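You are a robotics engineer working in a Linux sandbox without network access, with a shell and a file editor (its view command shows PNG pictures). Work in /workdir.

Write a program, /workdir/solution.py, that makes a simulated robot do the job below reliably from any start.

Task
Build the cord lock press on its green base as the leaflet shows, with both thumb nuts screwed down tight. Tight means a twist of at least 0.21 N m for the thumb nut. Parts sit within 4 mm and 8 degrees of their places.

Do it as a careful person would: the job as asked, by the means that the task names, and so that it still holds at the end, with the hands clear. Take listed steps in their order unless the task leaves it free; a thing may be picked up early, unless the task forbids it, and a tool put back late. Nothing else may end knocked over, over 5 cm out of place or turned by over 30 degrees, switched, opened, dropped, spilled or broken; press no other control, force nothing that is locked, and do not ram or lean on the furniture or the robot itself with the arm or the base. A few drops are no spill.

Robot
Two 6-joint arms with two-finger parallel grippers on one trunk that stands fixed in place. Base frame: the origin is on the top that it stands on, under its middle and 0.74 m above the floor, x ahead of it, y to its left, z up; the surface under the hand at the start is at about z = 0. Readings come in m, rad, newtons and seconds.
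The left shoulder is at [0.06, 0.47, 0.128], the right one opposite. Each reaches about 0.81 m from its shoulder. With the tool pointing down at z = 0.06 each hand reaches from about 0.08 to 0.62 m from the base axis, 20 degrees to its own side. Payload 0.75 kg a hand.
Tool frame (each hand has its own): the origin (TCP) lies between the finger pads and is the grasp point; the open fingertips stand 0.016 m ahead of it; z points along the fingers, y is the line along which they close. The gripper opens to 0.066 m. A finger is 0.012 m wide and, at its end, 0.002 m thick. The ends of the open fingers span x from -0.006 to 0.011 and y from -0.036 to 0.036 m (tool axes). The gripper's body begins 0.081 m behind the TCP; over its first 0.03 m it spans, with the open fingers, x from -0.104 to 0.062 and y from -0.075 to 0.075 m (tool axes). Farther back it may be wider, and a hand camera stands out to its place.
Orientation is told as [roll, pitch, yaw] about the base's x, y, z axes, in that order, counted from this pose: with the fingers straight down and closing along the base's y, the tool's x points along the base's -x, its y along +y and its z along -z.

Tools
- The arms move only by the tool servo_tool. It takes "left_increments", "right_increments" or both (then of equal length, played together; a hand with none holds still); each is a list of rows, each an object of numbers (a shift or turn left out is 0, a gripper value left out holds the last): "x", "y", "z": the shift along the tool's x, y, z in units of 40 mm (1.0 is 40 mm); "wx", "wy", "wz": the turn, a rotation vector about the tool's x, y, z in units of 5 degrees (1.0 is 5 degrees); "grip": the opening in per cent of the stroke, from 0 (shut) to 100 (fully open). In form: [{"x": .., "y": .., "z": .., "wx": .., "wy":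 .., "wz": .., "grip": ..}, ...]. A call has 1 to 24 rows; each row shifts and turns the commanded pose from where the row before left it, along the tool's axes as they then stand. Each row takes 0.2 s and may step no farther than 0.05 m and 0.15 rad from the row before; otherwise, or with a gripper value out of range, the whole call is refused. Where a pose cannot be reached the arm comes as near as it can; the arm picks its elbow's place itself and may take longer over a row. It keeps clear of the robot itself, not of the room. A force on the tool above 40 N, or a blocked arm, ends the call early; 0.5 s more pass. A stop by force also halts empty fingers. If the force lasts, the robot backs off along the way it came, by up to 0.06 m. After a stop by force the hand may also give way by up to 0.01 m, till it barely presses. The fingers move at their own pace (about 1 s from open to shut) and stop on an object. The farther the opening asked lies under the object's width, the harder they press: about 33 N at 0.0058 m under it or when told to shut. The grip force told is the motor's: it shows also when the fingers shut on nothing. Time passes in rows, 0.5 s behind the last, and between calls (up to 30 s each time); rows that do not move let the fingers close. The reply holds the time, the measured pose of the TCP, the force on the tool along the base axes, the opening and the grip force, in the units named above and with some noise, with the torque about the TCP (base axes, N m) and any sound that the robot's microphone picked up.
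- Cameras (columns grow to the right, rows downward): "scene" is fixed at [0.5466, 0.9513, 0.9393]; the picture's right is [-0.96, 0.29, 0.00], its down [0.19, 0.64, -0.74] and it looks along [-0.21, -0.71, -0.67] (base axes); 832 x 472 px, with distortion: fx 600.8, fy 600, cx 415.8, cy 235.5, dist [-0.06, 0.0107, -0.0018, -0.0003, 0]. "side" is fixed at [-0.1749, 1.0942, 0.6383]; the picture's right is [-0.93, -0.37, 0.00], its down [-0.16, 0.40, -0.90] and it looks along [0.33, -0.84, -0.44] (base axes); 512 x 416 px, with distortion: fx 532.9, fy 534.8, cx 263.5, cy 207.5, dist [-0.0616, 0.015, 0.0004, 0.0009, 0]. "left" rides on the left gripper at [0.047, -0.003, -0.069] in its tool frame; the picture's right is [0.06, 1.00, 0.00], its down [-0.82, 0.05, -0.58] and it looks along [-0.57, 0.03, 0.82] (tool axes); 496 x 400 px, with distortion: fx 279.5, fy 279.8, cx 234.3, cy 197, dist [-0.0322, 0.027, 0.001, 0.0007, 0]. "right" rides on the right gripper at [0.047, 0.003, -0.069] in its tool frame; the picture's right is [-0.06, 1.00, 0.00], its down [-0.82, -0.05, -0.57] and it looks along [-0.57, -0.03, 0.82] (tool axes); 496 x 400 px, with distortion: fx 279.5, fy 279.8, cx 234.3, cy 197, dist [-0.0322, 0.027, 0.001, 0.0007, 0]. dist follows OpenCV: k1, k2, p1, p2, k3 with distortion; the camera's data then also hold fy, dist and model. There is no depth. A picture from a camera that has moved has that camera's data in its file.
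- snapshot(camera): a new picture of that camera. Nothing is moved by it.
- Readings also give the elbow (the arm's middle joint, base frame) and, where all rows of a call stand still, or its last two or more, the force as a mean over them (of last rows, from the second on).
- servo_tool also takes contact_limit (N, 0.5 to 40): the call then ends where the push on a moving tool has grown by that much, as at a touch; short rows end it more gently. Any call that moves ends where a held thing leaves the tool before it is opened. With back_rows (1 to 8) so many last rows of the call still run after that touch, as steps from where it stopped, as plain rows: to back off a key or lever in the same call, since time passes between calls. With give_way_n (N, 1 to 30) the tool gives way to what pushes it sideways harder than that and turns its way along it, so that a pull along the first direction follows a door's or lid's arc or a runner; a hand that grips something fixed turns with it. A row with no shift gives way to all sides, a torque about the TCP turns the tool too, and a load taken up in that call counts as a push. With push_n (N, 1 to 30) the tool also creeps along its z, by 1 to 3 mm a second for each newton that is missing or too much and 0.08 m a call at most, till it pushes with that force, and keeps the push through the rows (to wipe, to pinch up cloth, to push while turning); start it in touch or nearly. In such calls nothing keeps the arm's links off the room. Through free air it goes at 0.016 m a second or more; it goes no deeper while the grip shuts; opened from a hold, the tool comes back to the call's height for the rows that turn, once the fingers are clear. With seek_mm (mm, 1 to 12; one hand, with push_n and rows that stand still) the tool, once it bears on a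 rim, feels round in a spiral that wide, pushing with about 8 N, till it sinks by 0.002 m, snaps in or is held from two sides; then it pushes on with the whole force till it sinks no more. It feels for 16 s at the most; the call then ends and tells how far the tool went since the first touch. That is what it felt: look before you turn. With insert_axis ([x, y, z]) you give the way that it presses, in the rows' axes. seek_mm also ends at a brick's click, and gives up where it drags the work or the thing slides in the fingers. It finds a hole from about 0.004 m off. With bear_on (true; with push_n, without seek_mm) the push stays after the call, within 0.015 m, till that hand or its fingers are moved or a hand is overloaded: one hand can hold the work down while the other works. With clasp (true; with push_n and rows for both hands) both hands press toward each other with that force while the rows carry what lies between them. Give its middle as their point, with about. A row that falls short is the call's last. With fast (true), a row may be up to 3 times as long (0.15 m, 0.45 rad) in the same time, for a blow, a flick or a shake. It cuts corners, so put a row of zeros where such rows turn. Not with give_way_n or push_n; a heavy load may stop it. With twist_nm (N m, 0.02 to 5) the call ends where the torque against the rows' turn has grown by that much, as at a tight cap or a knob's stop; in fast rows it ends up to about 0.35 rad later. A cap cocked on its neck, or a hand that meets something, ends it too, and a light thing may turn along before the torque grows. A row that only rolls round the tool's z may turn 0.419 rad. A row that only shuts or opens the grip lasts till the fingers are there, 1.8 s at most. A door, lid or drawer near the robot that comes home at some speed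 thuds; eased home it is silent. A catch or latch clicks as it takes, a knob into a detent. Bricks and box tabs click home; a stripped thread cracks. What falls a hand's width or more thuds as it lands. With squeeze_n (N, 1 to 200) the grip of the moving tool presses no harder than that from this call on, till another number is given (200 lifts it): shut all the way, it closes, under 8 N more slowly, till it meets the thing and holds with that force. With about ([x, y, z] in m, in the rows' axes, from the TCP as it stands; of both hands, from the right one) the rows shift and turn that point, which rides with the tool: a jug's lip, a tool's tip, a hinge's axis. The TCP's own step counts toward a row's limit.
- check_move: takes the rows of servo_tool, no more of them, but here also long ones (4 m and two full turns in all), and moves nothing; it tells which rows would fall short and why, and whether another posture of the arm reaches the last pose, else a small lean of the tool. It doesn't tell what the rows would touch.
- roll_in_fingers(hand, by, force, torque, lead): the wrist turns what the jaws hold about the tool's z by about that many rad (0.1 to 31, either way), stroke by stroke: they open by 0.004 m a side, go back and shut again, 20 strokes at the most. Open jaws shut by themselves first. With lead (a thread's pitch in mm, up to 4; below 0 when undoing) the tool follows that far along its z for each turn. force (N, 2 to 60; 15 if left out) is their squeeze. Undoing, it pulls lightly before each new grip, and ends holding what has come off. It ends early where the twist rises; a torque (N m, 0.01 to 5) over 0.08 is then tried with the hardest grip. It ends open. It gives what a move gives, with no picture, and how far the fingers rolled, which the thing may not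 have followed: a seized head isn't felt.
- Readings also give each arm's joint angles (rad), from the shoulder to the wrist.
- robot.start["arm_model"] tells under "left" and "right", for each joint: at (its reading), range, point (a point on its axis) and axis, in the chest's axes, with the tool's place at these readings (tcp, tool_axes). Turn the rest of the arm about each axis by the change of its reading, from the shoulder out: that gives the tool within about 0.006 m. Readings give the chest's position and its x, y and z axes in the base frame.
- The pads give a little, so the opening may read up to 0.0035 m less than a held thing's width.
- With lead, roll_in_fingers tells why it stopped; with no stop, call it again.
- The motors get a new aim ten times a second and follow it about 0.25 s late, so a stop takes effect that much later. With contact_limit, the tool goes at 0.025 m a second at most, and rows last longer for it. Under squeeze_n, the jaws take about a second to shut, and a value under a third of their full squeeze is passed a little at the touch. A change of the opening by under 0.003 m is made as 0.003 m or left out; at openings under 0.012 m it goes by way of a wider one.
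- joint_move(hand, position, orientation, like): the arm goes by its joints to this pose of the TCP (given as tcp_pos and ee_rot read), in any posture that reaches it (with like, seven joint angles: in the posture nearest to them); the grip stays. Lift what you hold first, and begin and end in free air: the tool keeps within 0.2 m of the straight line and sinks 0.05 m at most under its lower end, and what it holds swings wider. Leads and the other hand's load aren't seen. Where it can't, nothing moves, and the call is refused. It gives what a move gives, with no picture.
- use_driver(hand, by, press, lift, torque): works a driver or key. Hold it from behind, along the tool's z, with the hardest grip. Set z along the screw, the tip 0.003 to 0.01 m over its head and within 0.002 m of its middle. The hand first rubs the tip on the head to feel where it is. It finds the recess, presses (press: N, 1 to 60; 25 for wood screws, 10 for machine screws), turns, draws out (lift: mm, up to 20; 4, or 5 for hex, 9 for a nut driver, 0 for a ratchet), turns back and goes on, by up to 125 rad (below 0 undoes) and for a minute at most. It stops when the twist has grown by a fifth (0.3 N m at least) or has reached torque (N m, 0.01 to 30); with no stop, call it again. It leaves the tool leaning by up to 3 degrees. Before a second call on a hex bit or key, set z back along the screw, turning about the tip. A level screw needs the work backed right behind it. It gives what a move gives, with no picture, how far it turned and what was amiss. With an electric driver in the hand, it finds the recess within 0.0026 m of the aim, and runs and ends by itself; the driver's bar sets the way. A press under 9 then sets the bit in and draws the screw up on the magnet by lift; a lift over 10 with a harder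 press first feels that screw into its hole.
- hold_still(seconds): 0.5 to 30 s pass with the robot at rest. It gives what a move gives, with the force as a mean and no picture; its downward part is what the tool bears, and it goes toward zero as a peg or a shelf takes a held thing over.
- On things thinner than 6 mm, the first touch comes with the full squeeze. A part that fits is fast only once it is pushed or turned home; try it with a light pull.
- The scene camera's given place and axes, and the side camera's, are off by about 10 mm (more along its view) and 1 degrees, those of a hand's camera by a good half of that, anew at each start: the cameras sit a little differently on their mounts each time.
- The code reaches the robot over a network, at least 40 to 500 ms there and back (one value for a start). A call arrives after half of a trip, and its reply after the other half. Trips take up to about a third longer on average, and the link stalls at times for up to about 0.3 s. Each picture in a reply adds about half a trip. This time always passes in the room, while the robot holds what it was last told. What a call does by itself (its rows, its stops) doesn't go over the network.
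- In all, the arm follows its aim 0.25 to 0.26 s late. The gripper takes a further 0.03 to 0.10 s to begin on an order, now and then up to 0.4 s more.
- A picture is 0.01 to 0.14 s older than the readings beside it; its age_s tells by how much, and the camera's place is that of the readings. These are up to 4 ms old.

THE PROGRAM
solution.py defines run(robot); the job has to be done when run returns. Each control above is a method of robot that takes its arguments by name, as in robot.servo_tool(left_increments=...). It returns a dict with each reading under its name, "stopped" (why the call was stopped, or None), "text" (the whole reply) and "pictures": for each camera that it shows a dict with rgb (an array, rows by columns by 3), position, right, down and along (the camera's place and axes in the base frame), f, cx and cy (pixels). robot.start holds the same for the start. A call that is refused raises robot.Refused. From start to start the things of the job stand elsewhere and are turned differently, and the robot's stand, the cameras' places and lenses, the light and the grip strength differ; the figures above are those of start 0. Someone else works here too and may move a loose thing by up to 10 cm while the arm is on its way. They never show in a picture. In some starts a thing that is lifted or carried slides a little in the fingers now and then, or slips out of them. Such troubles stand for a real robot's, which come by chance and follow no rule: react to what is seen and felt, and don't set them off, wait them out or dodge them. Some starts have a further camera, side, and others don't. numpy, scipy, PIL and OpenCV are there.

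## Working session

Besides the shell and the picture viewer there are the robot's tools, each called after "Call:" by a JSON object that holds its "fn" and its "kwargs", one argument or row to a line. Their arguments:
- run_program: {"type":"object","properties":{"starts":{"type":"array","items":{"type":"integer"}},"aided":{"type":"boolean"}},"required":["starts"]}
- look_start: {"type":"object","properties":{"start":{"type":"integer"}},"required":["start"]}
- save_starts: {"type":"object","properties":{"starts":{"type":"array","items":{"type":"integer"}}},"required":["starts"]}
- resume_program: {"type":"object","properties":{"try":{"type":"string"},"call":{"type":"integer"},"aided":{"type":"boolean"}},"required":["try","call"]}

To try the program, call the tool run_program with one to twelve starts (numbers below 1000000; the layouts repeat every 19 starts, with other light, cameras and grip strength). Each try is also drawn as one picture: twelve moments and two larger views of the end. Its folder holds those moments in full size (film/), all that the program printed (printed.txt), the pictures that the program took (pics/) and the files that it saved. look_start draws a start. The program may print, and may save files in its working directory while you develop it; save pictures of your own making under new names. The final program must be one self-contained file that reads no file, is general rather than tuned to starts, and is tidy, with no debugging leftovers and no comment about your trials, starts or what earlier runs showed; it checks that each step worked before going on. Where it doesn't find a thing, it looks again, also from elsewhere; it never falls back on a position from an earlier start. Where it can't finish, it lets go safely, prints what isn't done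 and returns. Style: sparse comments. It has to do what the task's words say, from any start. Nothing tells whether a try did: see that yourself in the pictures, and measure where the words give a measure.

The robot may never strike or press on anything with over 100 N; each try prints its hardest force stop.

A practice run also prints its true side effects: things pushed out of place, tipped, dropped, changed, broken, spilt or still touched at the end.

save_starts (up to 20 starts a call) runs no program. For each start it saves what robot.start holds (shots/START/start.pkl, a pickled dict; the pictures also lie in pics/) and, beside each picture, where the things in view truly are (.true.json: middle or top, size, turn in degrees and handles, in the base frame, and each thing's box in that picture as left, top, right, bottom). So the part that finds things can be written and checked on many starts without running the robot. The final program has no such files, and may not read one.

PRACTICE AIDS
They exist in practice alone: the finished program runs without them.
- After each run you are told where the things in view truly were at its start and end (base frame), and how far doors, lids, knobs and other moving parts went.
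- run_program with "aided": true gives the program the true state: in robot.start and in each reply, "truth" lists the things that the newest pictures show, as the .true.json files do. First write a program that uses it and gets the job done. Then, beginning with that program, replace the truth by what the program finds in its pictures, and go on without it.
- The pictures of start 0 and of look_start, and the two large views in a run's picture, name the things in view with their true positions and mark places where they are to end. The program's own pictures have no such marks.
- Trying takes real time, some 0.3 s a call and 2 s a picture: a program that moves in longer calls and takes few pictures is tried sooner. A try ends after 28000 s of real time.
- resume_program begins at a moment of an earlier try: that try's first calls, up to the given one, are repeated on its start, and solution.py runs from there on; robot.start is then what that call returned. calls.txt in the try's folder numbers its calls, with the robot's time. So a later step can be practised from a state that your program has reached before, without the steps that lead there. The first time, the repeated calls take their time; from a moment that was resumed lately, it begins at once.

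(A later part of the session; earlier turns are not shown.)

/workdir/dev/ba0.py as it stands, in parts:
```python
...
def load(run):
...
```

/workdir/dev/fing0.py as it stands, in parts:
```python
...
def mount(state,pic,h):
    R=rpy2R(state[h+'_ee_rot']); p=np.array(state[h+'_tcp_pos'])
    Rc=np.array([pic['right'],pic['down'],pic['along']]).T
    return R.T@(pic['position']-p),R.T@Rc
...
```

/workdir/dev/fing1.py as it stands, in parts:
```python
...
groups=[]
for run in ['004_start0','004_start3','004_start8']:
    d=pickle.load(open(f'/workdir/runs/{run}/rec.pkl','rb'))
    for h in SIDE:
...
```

View /workdir/dev/v.png

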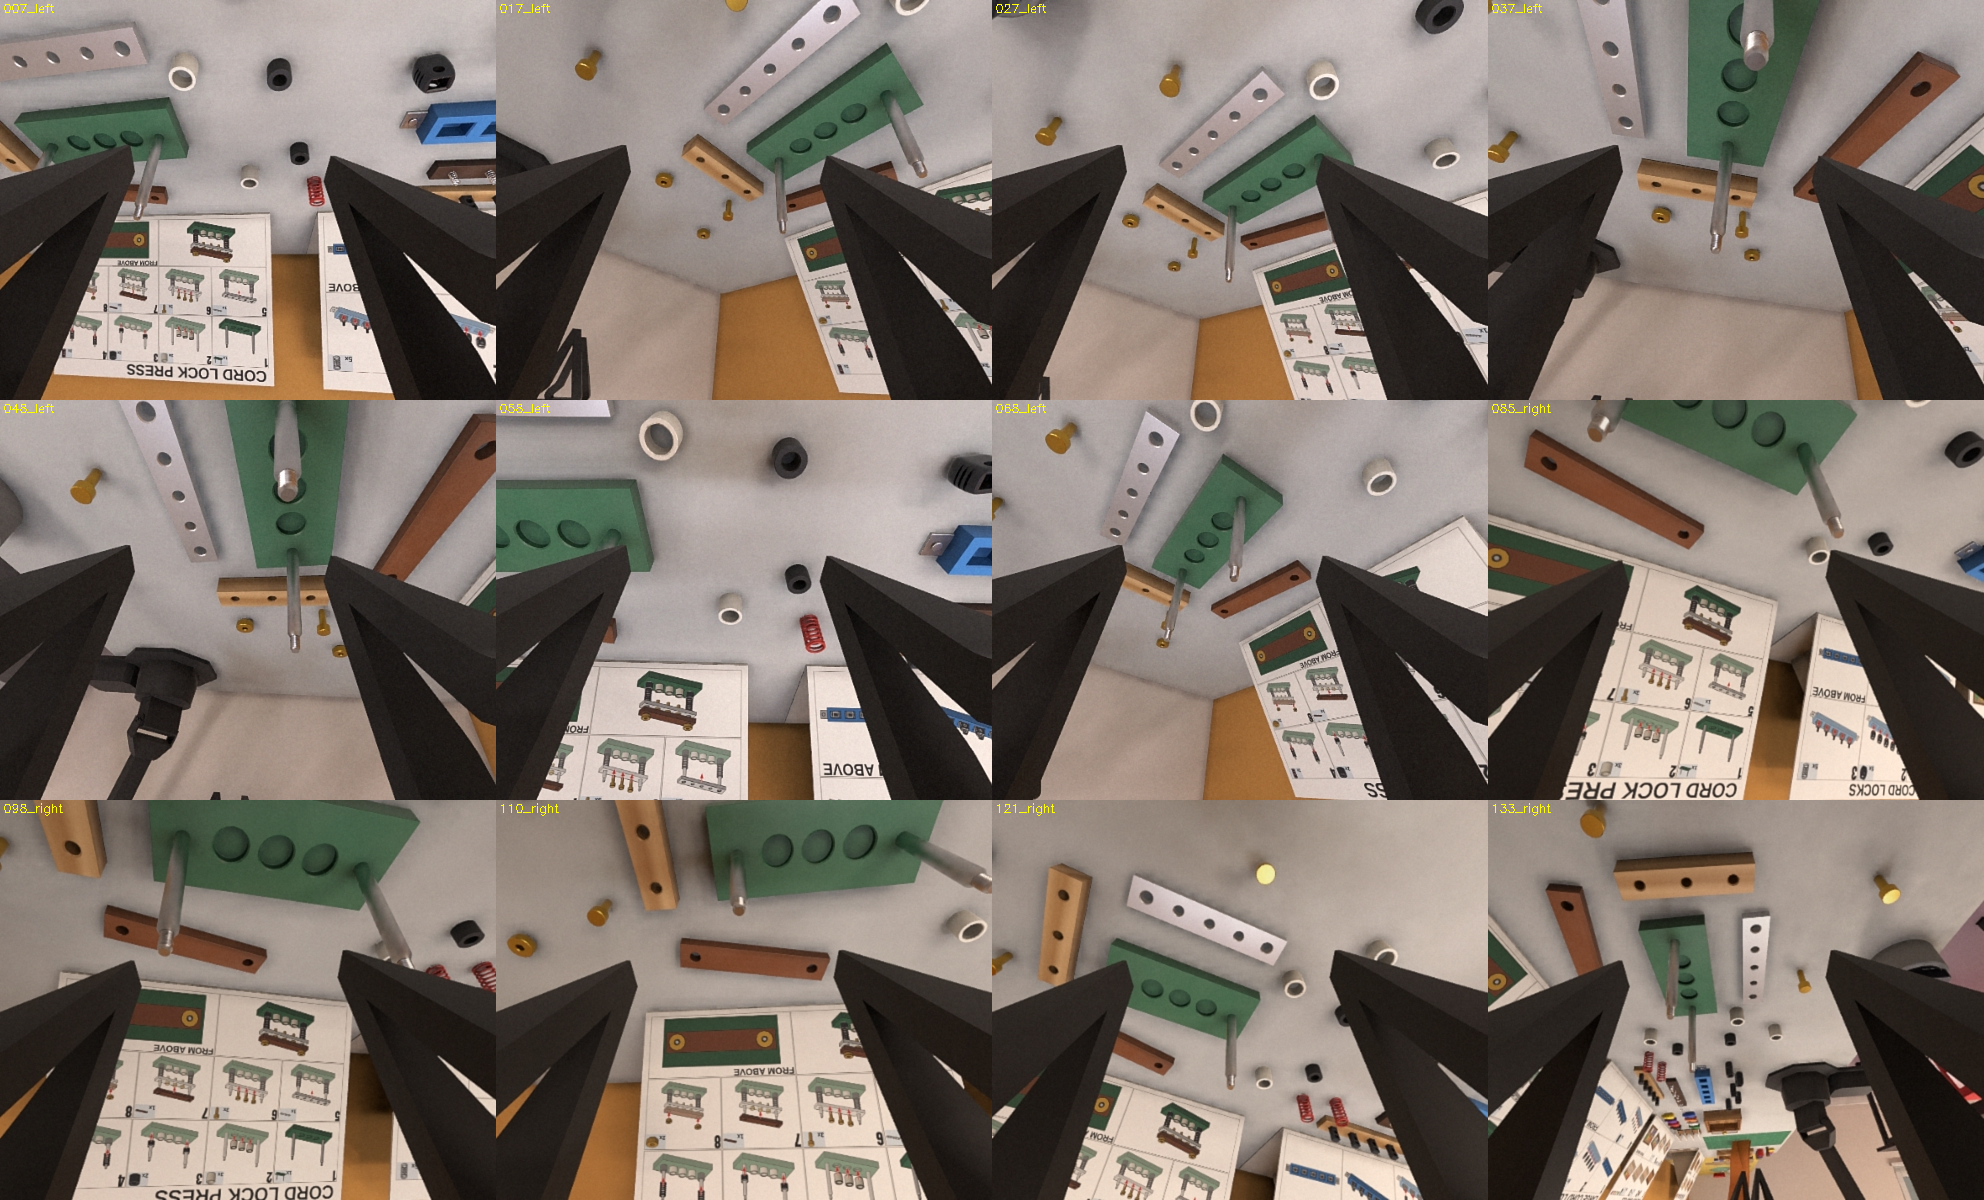

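```bash
mkdir -p /workdir/src && cd /workdir/src && cat > a_geom.py <<'EOF'
"""Builds the cord lock press, measuring every grasp and fit with the hand cameras."""
from dataclasses import dataclass
from functools import cached_property

import cv2
import numpy as np
from scipy.spatial.transform import Rotation

MM = 1e-3
DEG = np.pi / 180
DOWN = np.diag([-1.0, 1.0, -1.0])
SIDES = {'left': -1, 'right': 1}


class Trouble(Exception):
    """A step did not work and may be tried again."""


# ---------------------------------------------------------------- poses

def rot(*vector):
    return cv2.Rodrigues(np.array(vector, float))[0]


def pose(position=(0, 0, 0), axes=np.eye(3)):
    T = np.eye(4)
    T[:3, :3], T[:3, 3] = axes, position
    return T


def flat(x, y, yaw=0.0, z=0.0):
    return pose((x, y, z), rot(0, 0, yaw))


def up(height):
    return pose((0, 0, height))


def inv(T):
    return pose(-T[:3, :3].T @ T[:3, 3], T[:3, :3].T)


def apply(T, points):
    return np.asarray(points) @ T[:3, :3].T + T[:3, 3]


def step(change):
    return pose(change[:3], rot(*change[3:]))


def gap(A, B):
    D = inv(A) @ B
    return np.r_[D[:3, 3], Rotation.from_matrix(D[:3, :3]).as_rotvec()]


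def adjoint(T):
    R = T[:3, :3]
    return np.block([[R, np.cross(T[:3, 3], R.T).T], [np.zeros((3, 3)), R]])


def norm(v):
    return np.linalg.norm(v, axis=-1)


def unit(v):
    return v / np.maximum(norm(v), 1e-12)[..., None]


def square_up(columns):
    u, _, v = np.linalg.svd(np.array(columns, float).T)
    return u @ v


def heading(T):
    return np.arctan2(T[1, 0], T[0, 0])


def tool_pose(position, yaw, tilt=0.0):
    """Tool whose camera looks along yaw, with the fingers swung forward by tilt."""
    return pose(position, rot(0, 0, yaw) @ rot(0, -tilt, 0) @ DOWN)


# ---------------------------------------------------------------- kinematics

UPPER_ARM = np.array([0.05955, 0, 0.3])
FOREARM, WRIST_TO_TCP = 0.3, 0.1997
JOINT_LOW = np.array([-2.9, -1.7, 0.42, -2.9, 0.25, -2.9])
JOINT_HIGH = np.array([2.9, 1.12, 2.9, 2.9, 2.08, 2.9])


def shoulder(side):
    return np.array([0.06, -0.47 * SIDES[side], 0.128])


def forward(side, q):
    s = SIDES[side]
    return (pose(shoulder(side), rot(0, 0, s * q[0]) @ rot(0, q[1], 0))
            @ pose(UPPER_ARM, rot(0, q[2], 0))
            @ pose((0, 0, FOREARM), rot(0, 0, s * q[3]) @ rot(0, q[4], 0) @ rot(0, 0, s * q[5]))
            @ up(WRIST_TO_TCP))


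def inverse(side, T):
    """Joint angles for a tool pose; beyond reach, those of the stretched arm."""
    s, upper = SIDES[side], norm(UPPER_ARM)
    w = T[:3, 3] - WRIST_TO_TCP * T[:3, 2] - shoulder(side)
    waist, crook = np.arctan2(w[1], w[0]), np.arctan2(UPPER_ARM[0], UPPER_ARM[2])
    bend = np.arccos(np.clip((w @ w - upper ** 2 - FOREARM ** 2) / (2 * upper * FOREARM), -1, 1))
    lift = (np.arctan2(np.hypot(w[0], w[1]), w[2]) - crook
            - np.arctan2(FOREARM * np.sin(bend), upper + FOREARM * np.cos(bend)))
    M = (rot(0, 0, waist) @ rot(0, lift + bend + crook, 0)).T @ T[:3, :3]
    return np.array([s * waist, lift, bend + crook, s * np.arctan2(M[1, 2], M[0, 2]),
                     np.arccos(np.clip(M[2, 2], -1, 1)), s * np.arctan2(M[2, 1], -M[2, 0])])


def joint_room(q):
    return min((q - JOINT_LOW).min(), (JOINT_HIGH - q).min())


def jacobian(side, q):
    T = forward(side, q)
    return np.array([gap(T, forward(side, q + d)) for d in np.eye(6) * 1e-5]).T / 1e-5


EOF
cat > /tmp/survey.py <<'EOF'
exec(open('/workdir/src/a_geom.py').read())
np.set_printoptions(precision=2,suppress=True)
S=[(0.30,0.16,0.28,0,0),(0.37,0.10,0.24,-20,5),(0.36,0.22,0.26,-70,-5),(0.25,0.13,0.25,-95,0),(0.22,0.12,0.25,-150,-10),(0.17,0.16,0.27,-25,-10),(0.20,0.31,0.28,-75,-10),(0.22,0.34,0.27,20,-10),(0.37,0.33,0.26,5,0),(0.33,0.44,0.27,-55,0)]
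for x,y,z,a,t in S:
    for side,s in SIDES.items():
        q=inverse(side,tool_pose((x,-s*y,z),-s*a*DEG,t*DEG)); print(side,q,round(joint_room(q),2),end='  ')
    print()
EOF
python /tmp/survey.py
```

```text
left [ 0.91  0.13  1.23 -0.    1.78  0.91] 0.3  right [0.91 0.13 1.23 0.   1.78 0.91] 0.3  
left [ 0.89  0.41  0.96 -0.05  1.69  0.54] 0.39  right [ 0.89  0.41  0.96 -0.05  1.69  0.54] 0.39  
left [ 0.72  0.17  1.25 -0.04  1.8  -0.51] 0.28  right [ 0.72  0.17  1.25 -0.04  1.8  -0.51] 0.28  
left [ 1.06  0.11  1.37 -0.    1.67 -0.6 ] 0.41  right [ 1.06  0.11  1.37  0.    1.67 -0.6 ] 0.41  
left [ 1.23  0.11  1.38 -0.17  1.69 -1.41] 0.39  right [ 1.23  0.11  1.38 -0.17  1.69 -1.41] 0.39  
left [ 1.16 -0.01  1.45  0.12  1.83  0.75] 0.25  right [ 1.16 -0.01  1.45  0.12  1.83  0.75] 0.25  
left [ 0.91 -0.37  1.78 -0.07  1.89 -0.41] 0.19  right [ 0.91 -0.37  1.78 -0.07  1.89 -0.41] 0.19  
left [ 0.55 -0.43  1.86  0.14  1.82  0.93] 0.26  right [ 0.55 -0.43  1.86  0.14  1.82  0.93] 0.26  
left [ 0.42 -0.06  1.53 -0.    1.67  0.51] 0.41  right [ 0.42 -0.06  1.53  0.    1.67  0.51] 0.41  
left [ 0.11 -0.28  1.73 -0.    1.69 -0.85] 0.39  right [ 0.11 -0.28  1.73  0.    1.69 -0.85] 0.39  
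```

```bash
cd /workdir/src && cat > b_vision.py <<'EOF'
# ---------------------------------------------------------------- the things

@dataclass(frozen=True)
class Solid:
    form: str
    x: float
    rx: float
    ry: float
    low: float
    high: float


def box(length, width, low, high):
    return Solid('box', 0.0, length * MM / 2, width * MM / 2, low * MM, high * MM)


def rods(places, radius, low, high, form='rod'):
    return [Solid(form, x * MM, radius * MM, radius * MM, low * MM, high * MM) for x in places]


def holes(places, radius, low, high):
    return rods(places, radius, low, high, 'hole')


@dataclass(frozen=True, eq=False)
class Kind:
    """The first solid of a shape is the body that has the colour and is gripped."""
    name: str
    colour: str
    count: int
    shape: list

    @property
    def body(self):
        return self.shape[0]

    @property
    def round(self):
        return self.body.form == 'rod'

    @property
    def solids(self):
        return [s for s in self.shape if s.form != 'hole']

    @property
    def height(self):
        return max(s.high for s in self.shape)


POSTS, POCKETS = (-72, 72), (-36, 0, 36)
BASE = Kind('base', 'green', 1, [box(190, 80, 0, 22), *rods(POSTS, 6, 22, 122.5),
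                                 *rods(POSTS, 4, 122.5, 134), *holes(POCKETS, 14.25, 14, 22)])
NEST = Kind('nest', '', 3, [*rods([0], 12.9, 0, 26), *holes([0], 9.6, 3, 26)])
COLLAR = Kind('collar', 'black', 2, [*rods([0], 12, 0, 20), *holes([0], 6.8, 0, 20)])
SPRING = Kind('spring', 'red', 2, rods([0], 10.8, 0, 44))
PLATE = Kind('plate', '', 1, [box(180, 34, 1, 10.8), *holes(POSTS, 7.25, 1, 10.8),
                              *holes(POCKETS, 6.1, 1, 10.8)])
PUNCH = Kind('punch', 'brass', 3, [*rods([0], 8.9, 28, 38), *rods([0], 4.45, 0, 28)])
BAR = Kind('bar', 'brown', 1, [box(180, 34, 0, 14), *holes(POSTS, 6.65, 0, 14)])
NUT = Kind('nut', 'brass', 2, [*rods([0], 13.6, 3.5, 14), *holes([0], 4.4, 3.5, 14)])
HOLDER = Kind('holder', 'tan', 1, [box(140, 32, 0, 24)])


def outline(shape, eye):
    """Points along the edges of a shape, with the piece of edge that each stands for."""
    points, pieces = [], []

    def line(a, b, n):
        a, b = np.array(a), np.array(b)
        points.append(a + (b - a) * (np.arange(n)[:, None] + 0.5) / n)
        pieces.append(np.tile((b - a) / n, (n, 1)))

    for s in shape:
        if s.form == 'box':
            corners = [(s.rx, s.ry), (-s.rx, s.ry), (-s.rx, -s.ry), (s.rx, -s.ry)]
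            for i, (a, b) in enumerate(zip(corners, corners[1:] + corners[:1])):
                line((*a, s.low), (*a, s.high), 3)
                for z in (s.low, s.high):
                    line((*a, z), (*b, z), 12 if i % 2 else 36)
            continue
        n = 32 if s.rx > 8 * MM else 20
        angle = (np.arange(n) + 0.5) * 2 * np.pi / n
        cos, sin = s.rx * np.cos(angle), s.rx * np.sin(angle)
        for z in (s.low, s.high):
            points.append(np.c_[s.x + cos, sin, np.full(n, z)])
            pieces.append(np.c_[-sin, cos, np.zeros(n)] * 2 * np.pi / n)
        if s.form == 'rod':
            dx, dy = eye[0] - s.x, eye[1]
            half = np.arccos(s.rx / max(np.hypot(dx, dy), 1.01 * s.rx))
            for a in np.arctan2(dy, dx) + np.array([-half, half]):
                rim = (s.x + s.rx * np.cos(a), s.rx * np.sin(a))
                line((*rim, s.low), (*rim, s.high), int(4 + (s.high - s.low) / (5 * MM)))
    return np.vstack(points), np.vstack(pieces)


def hidden(shape, eye, points, skin=0.2 * MM):
    """Which points the shape, thinner by skin, hides from the eye."""
    ray = eye - points
    ray = np.where(np.abs(ray) < 1e-9, 1e-9, ray)

    def slab(axis, low, high):
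        a, b = (low - points[:, axis]) / ray[:, axis], (high - points[:, axis]) / ray[:, axis]
        return np.minimum(a, b), np.maximum(a, b)

    def tube(x, radius):
        o, d = points[:, :2] - (x, 0), ray[:, :2]
        a, b = (d * d).sum(1), (o * d).sum(1)
        square = b * b - a * ((o * o).sum(1) - radius ** 2)
        root = np.sqrt(np.maximum(square, 0))
        return np.where(square > 0, (-b - root) / a, 9), np.where(square > 0, (root - b) / a, -9)

    def span(s, by):
        if s.form == 'box':
            parts = [slab(0, by - s.rx, s.rx - by), slab(1, by - s.ry, s.ry - by)]
        else:
            parts = [tube(s.x, s.rx - by)]
        enter, leave = zip(*parts, slab(2, s.low + by, s.high - by))
        return np.maximum(np.max(enter, 0), 0), np.minimum(np.min(leave, 0), 1)

    bores = [span(s, -abs(skin)) for s in shape if s.form == 'hole']
    result = np.zeros(len(points), bool)
    for s in shape:
        if s.form != 'hole':
            enter, leave = span(s, skin)
            hit = leave > enter
            for a, b in bores:
                hit &= (a > enter) | (b < leave)
            result |= hit
    return result


# ---------------------------------------------------------------- pictures

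FINGER_HULLS = MM * np.array([
    [(-6, 0, 17), (6, 0, 17), (6, 3, 17), (26, 0, -47), (24, 22, -45), (-12, 0, -30),
     (-12, 20, -50), (20, 0, -60)],
    [(x, y, z) for x, z in ((24, -45), (31, -54), (20, -62), (-5, -55)) for y in (0, 45)]])


def nominal_mount(side):
    s = SIDES[side]
    return pose((0.047, 0.0028 * s, -0.0688), square_up(
        [(-0.06 * s, 0.9982, 0), (-0.8168, -0.049 * s, -0.5748), (-0.5738, -0.0344 * s, 0.8183)]))


def sample(image, uv):
    grid = uv.astype(np.float32).reshape(len(uv), -1, 2)
    values = cv2.remap(image, grid[..., 0], grid[..., 1], cv2.INTER_LINEAR,
                       borderMode=cv2.BORDER_REPLICATE)
    return values.reshape(uv.shape[:-1] + image.shape[2:])


def blur(image, sigma):
    return cv2.GaussianBlur(image.astype(np.float32), (0, 0), sigma)


class View:
    """A hand camera's picture and what can be read from it."""

    def __init__(self, side, picture, opening):
        self.side, self.opening, self.rgb = side, opening, picture['rgb']
        self.size = np.array(self.rgb.shape[1::-1])
        self.focal = np.array([picture['f'], picture.get('fy', picture['f'])])
        self.centre = np.array([picture['cx'], picture['cy']])
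        self.dist = picture.get('dist', np.zeros(5))
        told = pose(picture['position'], square_up([picture[k] for k in ('right', 'down', 'along')]))
        self.told_tool = told @ inv(nominal_mount(side))
        self.camera = told
        self.free = np.ones(self.rgb.shape[:2], np.float32)
        self.masks = {}

    def pixels(self, points):
        xy = np.clip(points[..., :2] / np.maximum(points[..., 2:], 1e-4), -1.6, 1.6)
        x, y, r = xy[..., 0], xy[..., 1], (xy ** 2).sum(-1)
        k1, k2, p1, p2, k3 = self.dist
        g = 1 + r * (k1 + r * (k2 + r * k3))
        bent = np.stack([x * g + 2 * p1 * x * y + p2 * (r + 2 * x * x),
                         y * g + 2 * p2 * x * y + p1 * (r + 2 * y * y)], -1)
        return bent * self.focal + self.centre

    def motion(self, T, points):
        """Pixels of points that ride on pose T, and how a small change of T moves them."""
        seen = apply(T, points)
        uv = self.pixels(seen)
        shift = np.stack([self.pixels(seen + 1e-5 * axis) - uv for axis in T[:3, :3].T], -1) / 1e-5
        return uv, np.concatenate([shift, np.cross(points[:, None], shift)], -1)

    def block_fingers(self, mount):
        self.free[:] = 1
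        for sign in (-1, 1):
            for hull in FINGER_HULLS:
                p = apply(inv(mount), (hull + (0, self.opening / 2, 0)) * (1, sign, 1))
                uv = p[:, :2] / np.maximum(p[:, 2:], 3 * MM) * self.focal + self.centre
                cv2.fillConvexPoly(self.free, cv2.convexHull(uv.astype(np.int32)), 0)
        self.free[[0, -1]] = self.free[:, [0, -1]] = 0
        self.free = cv2.erode(self.free, np.ones((5, 5), np.uint8))

    @cached_property
    def linear(self):
        return (self.rgb.astype(np.float32) / 255) ** 2.2

    @cached_property
    def tones(self):
        """Redness, yellowness and lightness as log ratios to the table's grey."""
        log = np.log(blur(self.rgb, 0.8) + 4)
        tones = np.stack([log[..., 0] - log[..., 1], log[..., 1] - log[..., 2], log.mean(2)])
        grey = (np.abs(tones[0] - 0.05) < 0.2) & (np.abs(tones[1] - 0.03) < 0.2) & (tones[2] > 4.1)
        return tones - np.median(tones[:, grey] if grey.any() else tones[:, 0], 1)[:, None, None]

    def mask(self, colour):
        if colour not in self.masks:
            red, yellow, light = self.tones
            self.masks[colour] = blur({
                'green': (red < -0.15) & (yellow > 0.05),
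                'red': (red > 0.5) & (yellow < 0.25),
                'brass': (yellow > 0.42 - 0.5 * np.clip(light, 0, 0.4)) & (red > -0.12) & (red < 0.5),
                'brown': (red > 0.25) & (red < 0.7) & (yellow > 0.1) & (yellow < 0.5),
                'tan': (red > 0.1) & (red < 0.4) & (yellow > 0.2) & (yellow < 0.6),
                'black': (light < -0.8) & (np.abs(red) < 0.3) & (np.abs(yellow) < 0.3),
            }[colour], 0.8)
        return self.masks[colour]

    @cached_property
    def edges(self):
        """The products of the picture's gradients: uu, uv and vv."""
        smooth = np.log(blur(self.rgb, 1.0) + 30)
        du, dv = (cv2.Sobel(smooth, cv2.CV_32F, *order, scale=1 / 8) for order in ((1, 0), (0, 1)))
        tensor = blur(np.stack([(du * du).sum(2), (du * dv).sum(2), (dv * dv).sum(2)], -1), 0.7)
        return tensor / (tensor[..., :1] + tensor[..., 2:] + 0.035 ** 2)


def search(image, uv, normals, reach):
    """Offset along each normal to the likeliest edge, and its strength in grey levels."""
    along = np.arange(-reach - 1.5, reach + 1.6, 0.5)
    across = normals[:, None, ::-1] * (-1, 1) * np.array([-1.2, 0, 1.2])[:, None]
    profile = sample(image, uv[:, None, None] + along[:, None, None] * normals[:, None, None]
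                     + across[:, None]).mean(2)
    slope = norm(profile[:, 3:-1] + profile[:, 4:] - profile[:, 1:-3] - profile[:, :-4])
    slope *= 39 / (profile.mean((1, 2))[:, None] + 1e-3) ** 0.55
    along, middle = along[3:-3], slope[:, 1:-1]
    peaks = (middle >= slope[:, :-2]) & (middle > slope[:, 2:])
    merit = peaks * np.sqrt(middle) * np.exp(-(along / reach) ** 2)
    rows, best = np.arange(len(uv)), merit.argmax(1)
    a, b, c = (slope[rows, best + i] for i in range(3))
    offset = along[best] + np.clip(0.25 * (a - c) / np.minimum(a - 2 * b + c, -1e-6), -0.5, 0.5)
    return offset, b * peaks.any(1)


@dataclass
class Match:
    """A correction to a pose, what the picture tells about it, and how well things agree."""
    change: np.ndarray
    information: np.ndarray
    edge_score: float
    colour_score: float
    length: float


class Fit:
    """Fits a kind's model to one view, from pose T in the camera frame with covariance cov."""

    def __init__(self, view, kind, T, cov, blockers=()):
        self.view, self.kind, self.T, self.cov, self.blockers = view, kind, T, cov, blockers

    def clear(self, T, points):
        seen = apply(T, points)
        ok = (seen[:, 2] > 0.02) & (sample(self.view.free, self.view.pixels(seen)) > 0.9)
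        for kind, B in self.blockers:
            back = inv(B)
            ok &= ~hidden(kind.shape, back[:3, 3], apply(back, seen), -0.5 * MM)
        return ok

    def contour(self, T):
        """Visible edge points with their normals in the picture and the pixels they span."""
        eye = inv(T)[:3, 3]
        points, pieces = outline(self.kind.shape, eye)
        if self.kind is SPRING:
            side = unit(np.cross(pieces, points - eye)) * MM
            a, b = (hidden(self.kind.shape, eye, eye + 3 * (points + s - eye), 0) for s in (side, -side))
            ok = a != b
        else:
            ok = ~hidden(self.kind.shape, eye, points)
        ok &= self.clear(T, points)
        points, pieces = points[ok], pieces[ok]
        run = (self.view.pixels(apply(T, points + 0.01 * pieces)) - self.view.pixels(apply(T, points))) * 100
        return points, unit(run)[:, ::-1] * (-1, 1), norm(run)

    def halo(self, T):
        """Points within and around the body's silhouette, weighted to tell its colour from the rest."""
        body = self.kind.body
        points = outline([body], inv(T)[:3, 3])[0]
        uv = self.view.pixels(apply(T, points)).astype(np.float32)
        loop = cv2.convexHull(uv, returnPoints=False)[:, 0]
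        loop = np.r_[loop, loop[0]]
        way = np.r_[0, np.cumsum(norm(np.diff(uv[loop], axis=0)))]
        rim = np.stack([np.interp(np.linspace(0, way[-1], 32, endpoint=False), way, c)
                        for c in points[loop].T], 1)
        middle = np.array([0, 0, (body.low + body.high) / 2])
        scales = np.repeat([0.6, 0.87, 1.15, 1.45], len(rim))
        points = middle + scales[:, None] * (np.tile(rim, (4, 1)) - middle)
        ok = self.clear(T, points)
        inside, outside = ok & (scales < 1), ok & (scales > 1)
        weights = inside / max(inside.sum(), 8) - outside / max(outside.sum(), 8)
        return points[ok], weights[ok]

    def colours(self, T):
        """The colour's mask; for a spring, with the gaps between its coils filled."""
        mask = self.view.mask(self.kind.colour)
        if self.kind is not SPRING:
            return mask
        size = int(np.clip(9 * MM * self.view.focal[0] / max(T[2, 3], 0.05), 3, 31)) | 1
        disc = cv2.getStructuringElement(cv2.MORPH_ELLIPSE, (size, size))
        return blur(cv2.morphologyEx((mask > 0.35).astype(np.uint8), cv2.MORPH_CLOSE, disc), 1.0)

    def coarse(self, points, normals, spans):
        """Draws poses from the prior and narrows down on those that suit edges and colour."""
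        thin = slice(None, None, len(points) // 90 + 1)
        uv, moves = self.view.motion(self.T, points[thin])
        nu, nv = normals[thin].T
        edge_weights = np.c_[nu * nu, 2 * nu * nv, nv * nv] * (spans[thin] / spans[thin].sum())[:, None]
        if self.kind.colour:
            halo, halo_weights = self.halo(self.T)
            mask = self.colours(self.T)
        root = np.linalg.cholesky(self.cov + 1e-12 * np.eye(6))
        mean, spread = np.zeros(6), np.eye(6)
        noise = np.random.default_rng(0).normal(size=(1500, 6))
        for _ in range(4):
            draws = mean + noise @ spread.T
            changes = draws @ root.T
            score = -0.012 * (draws ** 2).sum(1)
            if self.kind is not SPRING:
                at = uv + np.tensordot(changes, moves, (1, 2))
                score += (sample(self.view.edges, at) * sample(self.view.free, at)[..., None]
                          * edge_weights).sum((1, 2))
            if self.kind.colour and len(halo):
                halo_uv, halo_moves = self.view.motion(self.T, halo)
                at = halo_uv + np.tensordot(changes, halo_moves, (1, 2))
                score += (sample(mask, at) - 0.5) * sample(self.view.free, at) @ halo_weights
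            best = draws[np.argsort(-score)[:30]]
            mean, apart = best[:3].mean(0), best - best[0]
            spread = np.linalg.cholesky(0.6 * apart.T @ apart / len(best) + 1e-4 * np.eye(6))
        return root @ best[0]

    def run(self):
        view, change = self.view, np.zeros(6)
        points, normals, spans = self.contour(self.T)
        if len(points) < 8 or spans.sum() < 20:
            return None
        moves = view.motion(self.T, points)[1]
        if np.einsum('nij,jk,nik->n', moves, self.cov, moves).mean() > 1.3 ** 2:
            change = self.coarse(points, normals, spans)
        mask = self.colours(self.T) if self.kind.colour else None
        image = mask[..., None] if self.kind is SPRING else view.linear
        for reach in (3.5, 2.5, 2.0):
            T = self.T @ step(change)
            points, normals, spans = self.contour(T)
            if len(points) < 8:
                return None
            uv, moves = view.motion(T, points)
            offsets, strength = search(image, uv, normals, reach)
            slopes = np.einsum('ni,nij->nj', normals, moves)
            shares = np.minimum(spans / 5, 1)
            trust = shares * np.clip(strength / 8 - 0.25, 0, 1) * min(1, 50 / shares.sum())
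            sigma = (0.3 if self.kind is not SPRING else 0.6) * reach
            wanted = offsets + slopes @ change
            for _ in range(3):
                misses = wanted - slopes @ change
                weighted = slopes.T * trust / (sigma ** 2 + misses ** 2)
                information = weighted @ slopes
                change = self.cov @ np.linalg.solve(np.eye(6) + information @ self.cov, weighted @ wanted)
        agrees = (np.abs(wanted - slopes @ change) < 1.7 * sigma) & (strength > 3.5)
        colour_score = 1.0
        if self.kind.colour:
            halo, halo_weights = self.halo(T)
            colour_score = sample(mask, view.pixels(apply(T, halo))) @ halo_weights if len(halo) else 0.0
        return Match(change, information, agrees @ spans / spans.sum(), colour_score, spans.sum())


def finger_lines(opening):
    """Points and directions along the fingers' edges, in the tool frame."""
    lines = MM * np.array([[(-3.6, 0, 14), (-11.1, 0, -30)], [(-2.2, 0, 16), (2.2, 0, 16)],
                           [(8, 1.4, 14), (16.9, 19.6, -30)]]) + (0, opening / 2 + 0.7 * MM, 0)
    points, runs = [], []
    for sign in (-1, 1):
        for (a, b), n in zip(lines * (1, sign, 1), (24, 6, 24)):
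            points.append(a + (b - a) * np.linspace(0, 1, n)[:, None])
            runs.append(np.tile(unit(b - a), (n, 1)))
    return np.vstack(points), np.vstack(runs)


def fit_fingers(views, mount):
    """The camera's place on its hand, from where its pictures show the fingers."""
    prior = np.diag(np.repeat([4 * MM, 0.007], 3) ** -2.0)
    change = np.zeros(6)
    for reach in (30, 20, 12, 6, 3, 2):
        slopes, wanted = [], []
        T = inv(mount @ step(change))
        for view in views:
            points, runs = finger_lines(view.opening)
            uv, moves = view.motion(T, points)
            normals = unit(view.pixels(apply(T, points + runs * 1e-4)) - uv)[:, ::-1] * (-1, 1)
            image = view.linear if reach < 4 else blur(view.tones[2] < -0.6, 1.0)[..., None]
            offsets, strength = search(image, uv, normals, reach)
            ok = (strength > 6) & (uv > 5).all(1) & (uv < view.size - 5).all(1)
            slopes.append(-np.einsum('ni,nij->nj', normals, moves)[ok] @ adjoint(inv(T)))
            wanted.append(offsets[ok] + slopes[-1] @ change)
        slopes, wanted = np.vstack(slopes), np.concatenate(wanted)
        for _ in range(4):
            weighted = slopes.T * 0.2 / ((reach / 5) ** 2 + (wanted - slopes @ change) ** 2)
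            change = np.linalg.solve(prior + weighted @ slopes, weighted @ wanted)
    return mount @ step(change)


EOF
cat > c_map.py <<'EOF'
# ---------------------------------------------------------------- what is known of the room

def spread(*sigmas):
    return np.diag(np.square(sigmas))


def on_table(shift, turn=1e-5):
    return spread(shift, shift, 0.15 * MM, 1e-5, 1e-5, turn)


@dataclass(eq=False)
class Thing:
    """local is the pose on the parent: the table (None), another thing or a hand's camera."""
    kind: Kind
    local: np.ndarray
    parent: object
    slot: slice


class Map:
    """A Kalman filter over the arms' errors and the poses of the things."""
    SLACK = spread(*np.repeat([0.5 * MM, 0.0015], 3))

    def __init__(self):
        self.cov = np.zeros((0, 0))
        self.things = []
        self.offsets = {side: np.zeros(6) for side in SIDES}
        self.mount = {side: nominal_mount(side) for side in SIDES}
        self.slack = {side: np.zeros(6) for side in SIDES}
        self.last_joints = {side: np.zeros(6) for side in SIDES}
        self.offset_slot = {side: self.grow(spread(.012, .02, .02, .035, .035, .035)) for side in SIDES}
        self.mount_slot = {side: self.grow(spread(*np.repeat([0.6 * MM, 0.004], 3))) for side in SIDES}
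        self.slack_slot = {side: self.grow(self.SLACK) for side in SIDES}

    def grow(self, cov):
        n = len(self.cov)
        self.cov = np.pad(self.cov, (0, 6))
        self.cov[n:, n:] = cov
        return slice(n, n + 6)

    def add(self, kind, T, cov):
        self.things.append(Thing(kind, T, None, self.grow(cov)))
        return self.things[-1]

    def attach(self, thing, parent, local, cov):
        thing.parent, thing.local = parent, local
        self.cov[thing.slot] = self.cov[:, thing.slot] = 0
        self.cov[thing.slot, thing.slot] = cov

    def loosen(self, thing, cov):
        self.cov[thing.slot, thing.slot] += cov

    def tool(self, side, joints):
        """The true tool pose at these joint readings."""
        return forward(side, joints + self.offsets[side]) @ step(self.slack[side])

    def joints(self, side, T):
        """The joint readings at which the tool is truly at T."""
        return inverse(side, T @ inv(step(self.slack[side]))) - self.offsets[side]

    def where(self, thing):
        if isinstance(thing.parent, Thing):
            return self.where(thing.parent) @ thing.local
        return thing.local

    def in_view(self, thing, view):
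        return thing.local if thing.parent == view.side else inv(view.camera) @ self.where(thing)

    def aim(self, view):
        joints = inverse(view.side, view.told_tool)
        view.camera = self.tool(view.side, joints) @ self.mount[view.side]
        return joints

    def enter(self, view):
        """Begins work on a picture: the arm's small unmodelled error fades as its posture changes."""
        side, slot = view.side, self.slack_slot[view.side]
        joints = inverse(side, view.told_tool)
        keep = 0.97 * np.exp(-norm(joints - self.last_joints[side]) / 0.6)
        self.last_joints[side] = joints
        self.slack[side] = self.slack[side] * keep
        self.cov[slot] *= keep
        self.cov[:, slot] *= keep
        self.cov[slot, slot] += (1 - keep ** 2) * self.SLACK
        view.block_fingers(self.mount[side])
        self.aim(view)

    def sensitivity(self, thing, view):
        """How the errors of the filter's state move a thing in a view."""
        side = view.side
        H = np.zeros((6, len(self.cov)))
        H[:, thing.slot] = np.eye(6)
        if thing.parent == side:
            return H
        if thing.parent is not None:
            H[:, thing.parent.slot] = adjoint(inv(thing.local))
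        by_camera = -adjoint(inv(self.in_view(thing, view)))
        by_tool = by_camera @ adjoint(inv(self.mount[side]))
        H[:, self.mount_slot[side]] = by_camera
        H[:, self.slack_slot[side]] = by_tool
        H[:, self.offset_slot[side]] = by_tool @ jacobian(side, self.aim(view) + self.offsets[side])
        return H

    def blockers(self, view, T, without=None):
        """The things that may stand between the camera and pose T."""
        result = []
        for other in self.things:
            if other is without or other.parent in set(SIDES) - {view.side}:
                continue
            B, size = self.in_view(other, view), np.hypot(other.kind.body.rx, other.kind.height)
            reach = np.hypot(without.kind.body.rx, without.kind.height) if without else 0.1
            if norm(np.cross(B[:3, 3], unit(T[:3, 3]))) < size + reach:
                result.append((other.kind, B))
        return result

    def match(self, thing, view):
        H, T = self.sensitivity(thing, view), self.in_view(thing, view)
        return Fit(view, thing.kind, T, H @ self.cov @ H.T, self.blockers(view, T, thing)).run()

    def measure(self, thing, view):
        """Refines the map by a thing; True if it is seen, False if it is missing, None if hidden."""
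        match = self.match(thing, view)
        if match is None:
            return None
        if match.edge_score < 0.45 or match.colour_score < 0.3:
            return False
        H = self.sensitivity(thing, view)
        PH = self.cov @ H.T
        prior = H @ PH
        change = PH @ np.linalg.solve(prior + 1e-14 * np.eye(6), match.change)
        self.cov -= PH @ np.linalg.solve(np.eye(6) + match.information @ prior, match.information) @ PH.T
        self.cov = (self.cov + self.cov.T) / 2
        for side in SIDES:
            self.offsets[side] = self.offsets[side] + change[self.offset_slot[side]]
            self.mount[side] = self.mount[side] @ step(change[self.mount_slot[side]])
            self.slack[side] = self.slack[side] + change[self.slack_slot[side]]
        for other in self.things:
            other.local = other.local @ step(change[other.slot])
        self.aim(view)
        return True


EOF
cat > /workdir/dev/lib.py <<'EOF'
import glob,pickle,time,sys
exec(compile(''.join(open(f).read() for f in sorted(glob.glob('/workdir/src/[a-x]_*.py'))),'/workdir/dev/all.py','exec'))
open('/workdir/dev/all.py','w').write(''.join(open(f).read() for f in sorted(glob.glob('/workdir/src/[a-x]_*.py'))))
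exec(open('/workdir/src/y_tools.py').read())
EOF
cat > y_tools.py <<'EOF'
import pickle, time
np.set_printoptions(precision=2,suppress=True,linewidth=190)
NAMES={'press base':BASE,'press nest':NEST,'stop collar':COLLAR,'return spring':SPRING,'punch plate':PLATE,'brass punch':PUNCH,'palm bar':BAR,'thumb nut':NUT,'punch holder':HOLDER}
def overlay(view,items,scale=2,gamma=.8):
    a=cv2.resize((255*(view.rgb[:,:,::-1]/255.)**gamma).astype(np.uint8),None,fx=scale,fy=scale,interpolation=cv2.INTER_CUBIC)
    for uv,col in items:
        for p in uv:
            if np.all(np.abs(p)<3000): cv2.circle(a,tuple(np.round(((p+.5)*scale-.5)*16).astype(int)),10,col,-1,cv2.LINE_AA,4)
    return a
def show(m,view,scale=2):
    items=[]
    for t in m.things:
        if t.parent in set(SIDES)-{view.side}: continue
        T=m.in_view(t,view); p=Fit(view,t.kind,T,None,m.blockers(view,T,t)).contour(T)[0]
        items.append((view.pixels(apply(T,p)),(0,255,255) if t.parent is None else (255,255,0)))
    return overlay(view,items,scale)
def mont(ims,cols,out):
    h=max(i.shape[0] for i in ims); w=max(i.shape[1] for i in ims)
    M=np.zeros(((len(ims)+cols-1)//cols*h,cols*w,3),np.uint8)
    for k,i in enumerate(ims): M[k//cols*h:k//cols*h+i.shape[0],k%cols*w:k%cols*w+i.shape[1]]=i
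    cv2.imwrite(out,M)
EOF
cd ../dev; cat > e1.py <<'EOF'
from lib import *
ims=[]
for run in ['004_start0','004_start3','004_start8']:
    d=pickle.load(open(f'/workdir/runs/{run}/rec.pkl','rb')); objs={}
    for sh in d['shots']:
        for t in sh['truth']:
            if t['name'] in NAMES: objs.setdefault((t['name'],*t['centre']),(NAMES[t['name']],flat(*t['centre'][:2],np.radians(t['yaw']))))
    V=[View(s['cam'],s['pic'],s['state'][s['cam']+'_width']) for s in d['shots']]
    m=Map(); t0=time.time()
    for side in SIDES:
        S=[v for v in V if v.side==side]; m.mount[side]=fit_fingers(S[:4]+S[-4:],nominal_mount(side))
    fm=dict(m.mount)
    for side in SIDES: m.cov[m.mount_slot[side],m.mount_slot[side]]=spread(*np.repeat([3*MM,.01],3))
    V=[v for v,s in zip(V,d['shots']) if s['tag']=='cal']
    rng=np.random.default_rng(0)
    kb,Tb=[o for o in objs.values() if o[0] is BASE][0]
    base=m.add(BASE,Tb@flat(.008,-.008,.05),on_table(.015,.1)); r=[]
    for v in V: m.enter(v); mt=m.match(base,v); m.measure(base,v); r.append(-1 if mt is None else mt.edge_score)
    print(np.array(r)); print(time.time()-t0)
    th=[(m.add(k,T@flat(*rng.normal(0,.002,2),0),on_table(.004,1e-5 if k.round else .03)),T) for k,T in objs.values() if k is not BASE]
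    sc={}
    for v in V:
        m.enter(v)
        for t in m.things:
            mt=m.match(t,v); m.measure(t,v)
            if mt: sc.setdefault(t.kind.name,[]).append((mt.edge_score,mt.colour_score))
    print(time.time()-t0)
    for k,x in sc.items(): print(k,len(x),np.percentile(x,[5,25,50],axis=0).T.ravel())
    print(np.array([(t.local[:3,3]-T[:3,3])*1e3 for t,T in [(base,Tb)]+th]).T)
    for side in SIDES: print(side,'off',m.offsets[side]*1e3,'fingers->kin (tool frame)',gap(np.eye(4),m.mount[side]@inv(fm[side]))*1e3)
    for v in V[5::30]: m.enter(v); m.measure(base,v); ims.append(show(m,v,1.3))
mont(ims,3,'v.png')
EOF
export OMP_NUM_THREADS=1; python e1.py
```

```text
[0.81 0.84 0.77 0.88 0.72 0.81 0.78 0.82 0.9  0.82 0.83 0.88 0.9  0.85 0.89 0.79 0.9  0.88 0.98 0.84 0.83 0.86 0.91 0.9  0.83 0.83 0.81 0.9  0.84 0.95 0.94 0.88 0.92 0.88 0.88 0.91 0.93
 0.88 0.93 0.9  0.91 0.91 0.93 0.83 0.88 0.85 0.82 0.87 0.94 0.88 0.91 0.88]
3.7862205505371094
17.84559941291809
base 52 [0.79 0.83 0.88 0.89 0.93 0.97]
punch 71 [0.86 0.9  0.93 0.43 0.52 0.63]
collar 45 [0.83 0.87 0.94 0.72 0.79 0.86]
bar 50 [0.96 0.98 0.99 0.74 0.82 0.86]
nut 55 [0.68 0.8  0.85 0.56 0.74 0.83]
nest 73 [0.8  0.85 0.88 1.   1.   1.  ]
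spring 57 [0.32 0.69 0.8  0.26 0.59 0.78]
plate 38 [0.73 0.81 0.88 1.   1.   1.  ]
holder 34 [0.79 0.97 0.99 0.72 0.9  0.96]
[[-1.37 -0.15 -1.53 -1.43 -2.79  0.05 -2.01 -0.92 -0.66 -1.13 -1.05 -1.73 -1.31 -2.   -1.61 -1.52]
 [ 0.55  1.21  0.19  0.69  0.44  1.49  0.08  0.24  0.28  1.23  1.34  0.65  0.74  0.62  0.42  0.68]
 [ 0.12  0.02 -0.03  0.1   0.1   0.    0.   -0.07 -0.39  0.13 -0.17  0.07  0.13 -0.07 -0.13  0.13]]
left off [ 10.47   0.74   2.71 -25.82  -8.34 -15.91] fingers->kin (tool frame) [ 0.25  0.19  0.71  3.12 -6.16  1.31]
right off [-7.68 -0.12 -3.01 18.82 14.11  7.18] fingers->kin (tool frame) [ 0.23  0.33  0.62  5.49 -4.88  0.6 ]
[0.89 0.86 0.82 0.96 0.88 0.92 0.89 0.83 0.85 0.85 0.86 0.85 0.91 0.91 0.87 0.88 0.89 0.9  0.93 0.82 0.8  0.85 0.85 0.77 0.89 0.86 0.9  0.92 0.94 0.79 0.89 0.92 0.87 0.92 0.91 0.78 0.9
 0.87 0.89 0.89 0.84 0.79 0.84 0.82 0.87 0.89 0.86 0.88 0.87 0.92 0.8  0.92]
3.4766170978546143
18.364158868789673
base 52 [0.8  0.84 0.87 0.89 0.93 0.97]
nest 68 [0.84 0.87 0.91 1.   1.   1.  ]
punch 74 [0.82 0.89 0.92 0.2  0.58 0.71]
collar 75 [0.83 0.89 0.95 0.56 0.76 0.87]
spring 69 [0.46 0.77 0.87 0.17 0.64 0.8 ]
plate 31 [0.61 0.74 0.79 1.   1.   1.  ]
bar 52 [0.93 0.98 0.99 0.68 0.76 0.81]
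nut 63 [0.69 0.8  0.87 0.64 0.75 0.83]
holder 44 [0.84 0.98 1.   0.52 0.88 0.94]
[[-4.63 -2.71 -7.89 -4.62 -5.23 -2.65 -3.49 -3.47 -2.29 -5.65 -3.66 -4.25 -4.36 -6.81 -6.58 -6.94]
 [-2.93 -0.98 -1.9  -1.28 -1.33 -0.73 -2.3  -3.63 -3.64 -1.75 -2.42 -0.34 -4.38 -4.42 -0.85 -2.42]
 [ 0.08 -0.07  0.03  0.07  0.17 -0.02  0.12 -0.06 -0.09  0.15 -0.42  0.03  0.05 -0.32  0.1   0.11]]
left off [-4.7   0.34  4.   46.09 -4.37 -0.87] fingers->kin (tool frame) [  0.81   0.01   0.67 -14.35  -0.38  -0.04]
right off [-11.44  -8.4    7.46  -0.26  42.58  -7.74] fingers->kin (tool frame) [ 0.47 -0.63  0.84 -7.58 -5.35 -0.34]
[0.94 0.87 0.91 0.95 0.88 0.82 0.87 0.88 0.9  0.9  0.91 0.92 0.84 0.9  0.89 0.87 0.83 0.89 0.91 0.9  0.87 0.88 0.82 0.9  0.88 0.79 0.73 0.87 0.88 0.94 0.83 0.85 0.92 0.88 0.86 0.91 0.86
 0.88 0.92 0.88 0.9  0.91 0.87 0.91 0.91 0.9  0.89 0.93 0.92 0.96 0.92 0.78]
3.466635227203369
16.462545156478882
base 52 [0.83 0.88 0.89 0.88 0.94 0.98]
nest 83 [0.82 0.89 0.93 1.   1.   1.  ]
collar 50 [0.86 0.88 0.91 0.68 0.78 0.84]
spring 40 [0.44 0.6  0.67 0.22 0.38 0.58]
plate 44 [0.72 0.75 0.88 1.   1.   1.  ]
bar 46 [0.96 0.98 0.99 0.7  0.85 0.9 ]
holder 37 [0.91 0.98 1.   0.42 0.9  0.93]
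punch 69 [0.75 0.93 0.95 0.11 0.54 0.7 ]
nut 35 [0.79 0.88 0.92 0.59 0.67 0.75]
[[-1.68 -2.24 -2.42 -1.09 -2.08 -2.03 -1.35 -0.83 -2.33 -2.19  0.57 -2.31 -1.01 -2.09 -1.77 -1.89]
 [-0.83 -0.32 -1.36 -0.63 -1.05 -0.7  -0.9   0.4   0.22 -0.52  0.99 -0.46 -0.93 -1.2  -1.08 -1.07]
 [ 0.32  0.01  0.1   0.05 -0.04 -0.   -0.   -0.15 -0.13 -0.12  0.01  0.09  0.19 -0.26 -0.16  0.09]]
left off [-12.81  -6.73  -1.09  31.48  17.88  84.71] fingers->kin (tool frame) [ 0.24  0.68  1.    2.94 -5.81 -7.53]
right off [-1.69 -4.49 -1.92 -0.67 14.75 47.44] fingers->kin (tool frame) [ 0.53  0.16  1.91 -1.63 -5.13  2.86]
```

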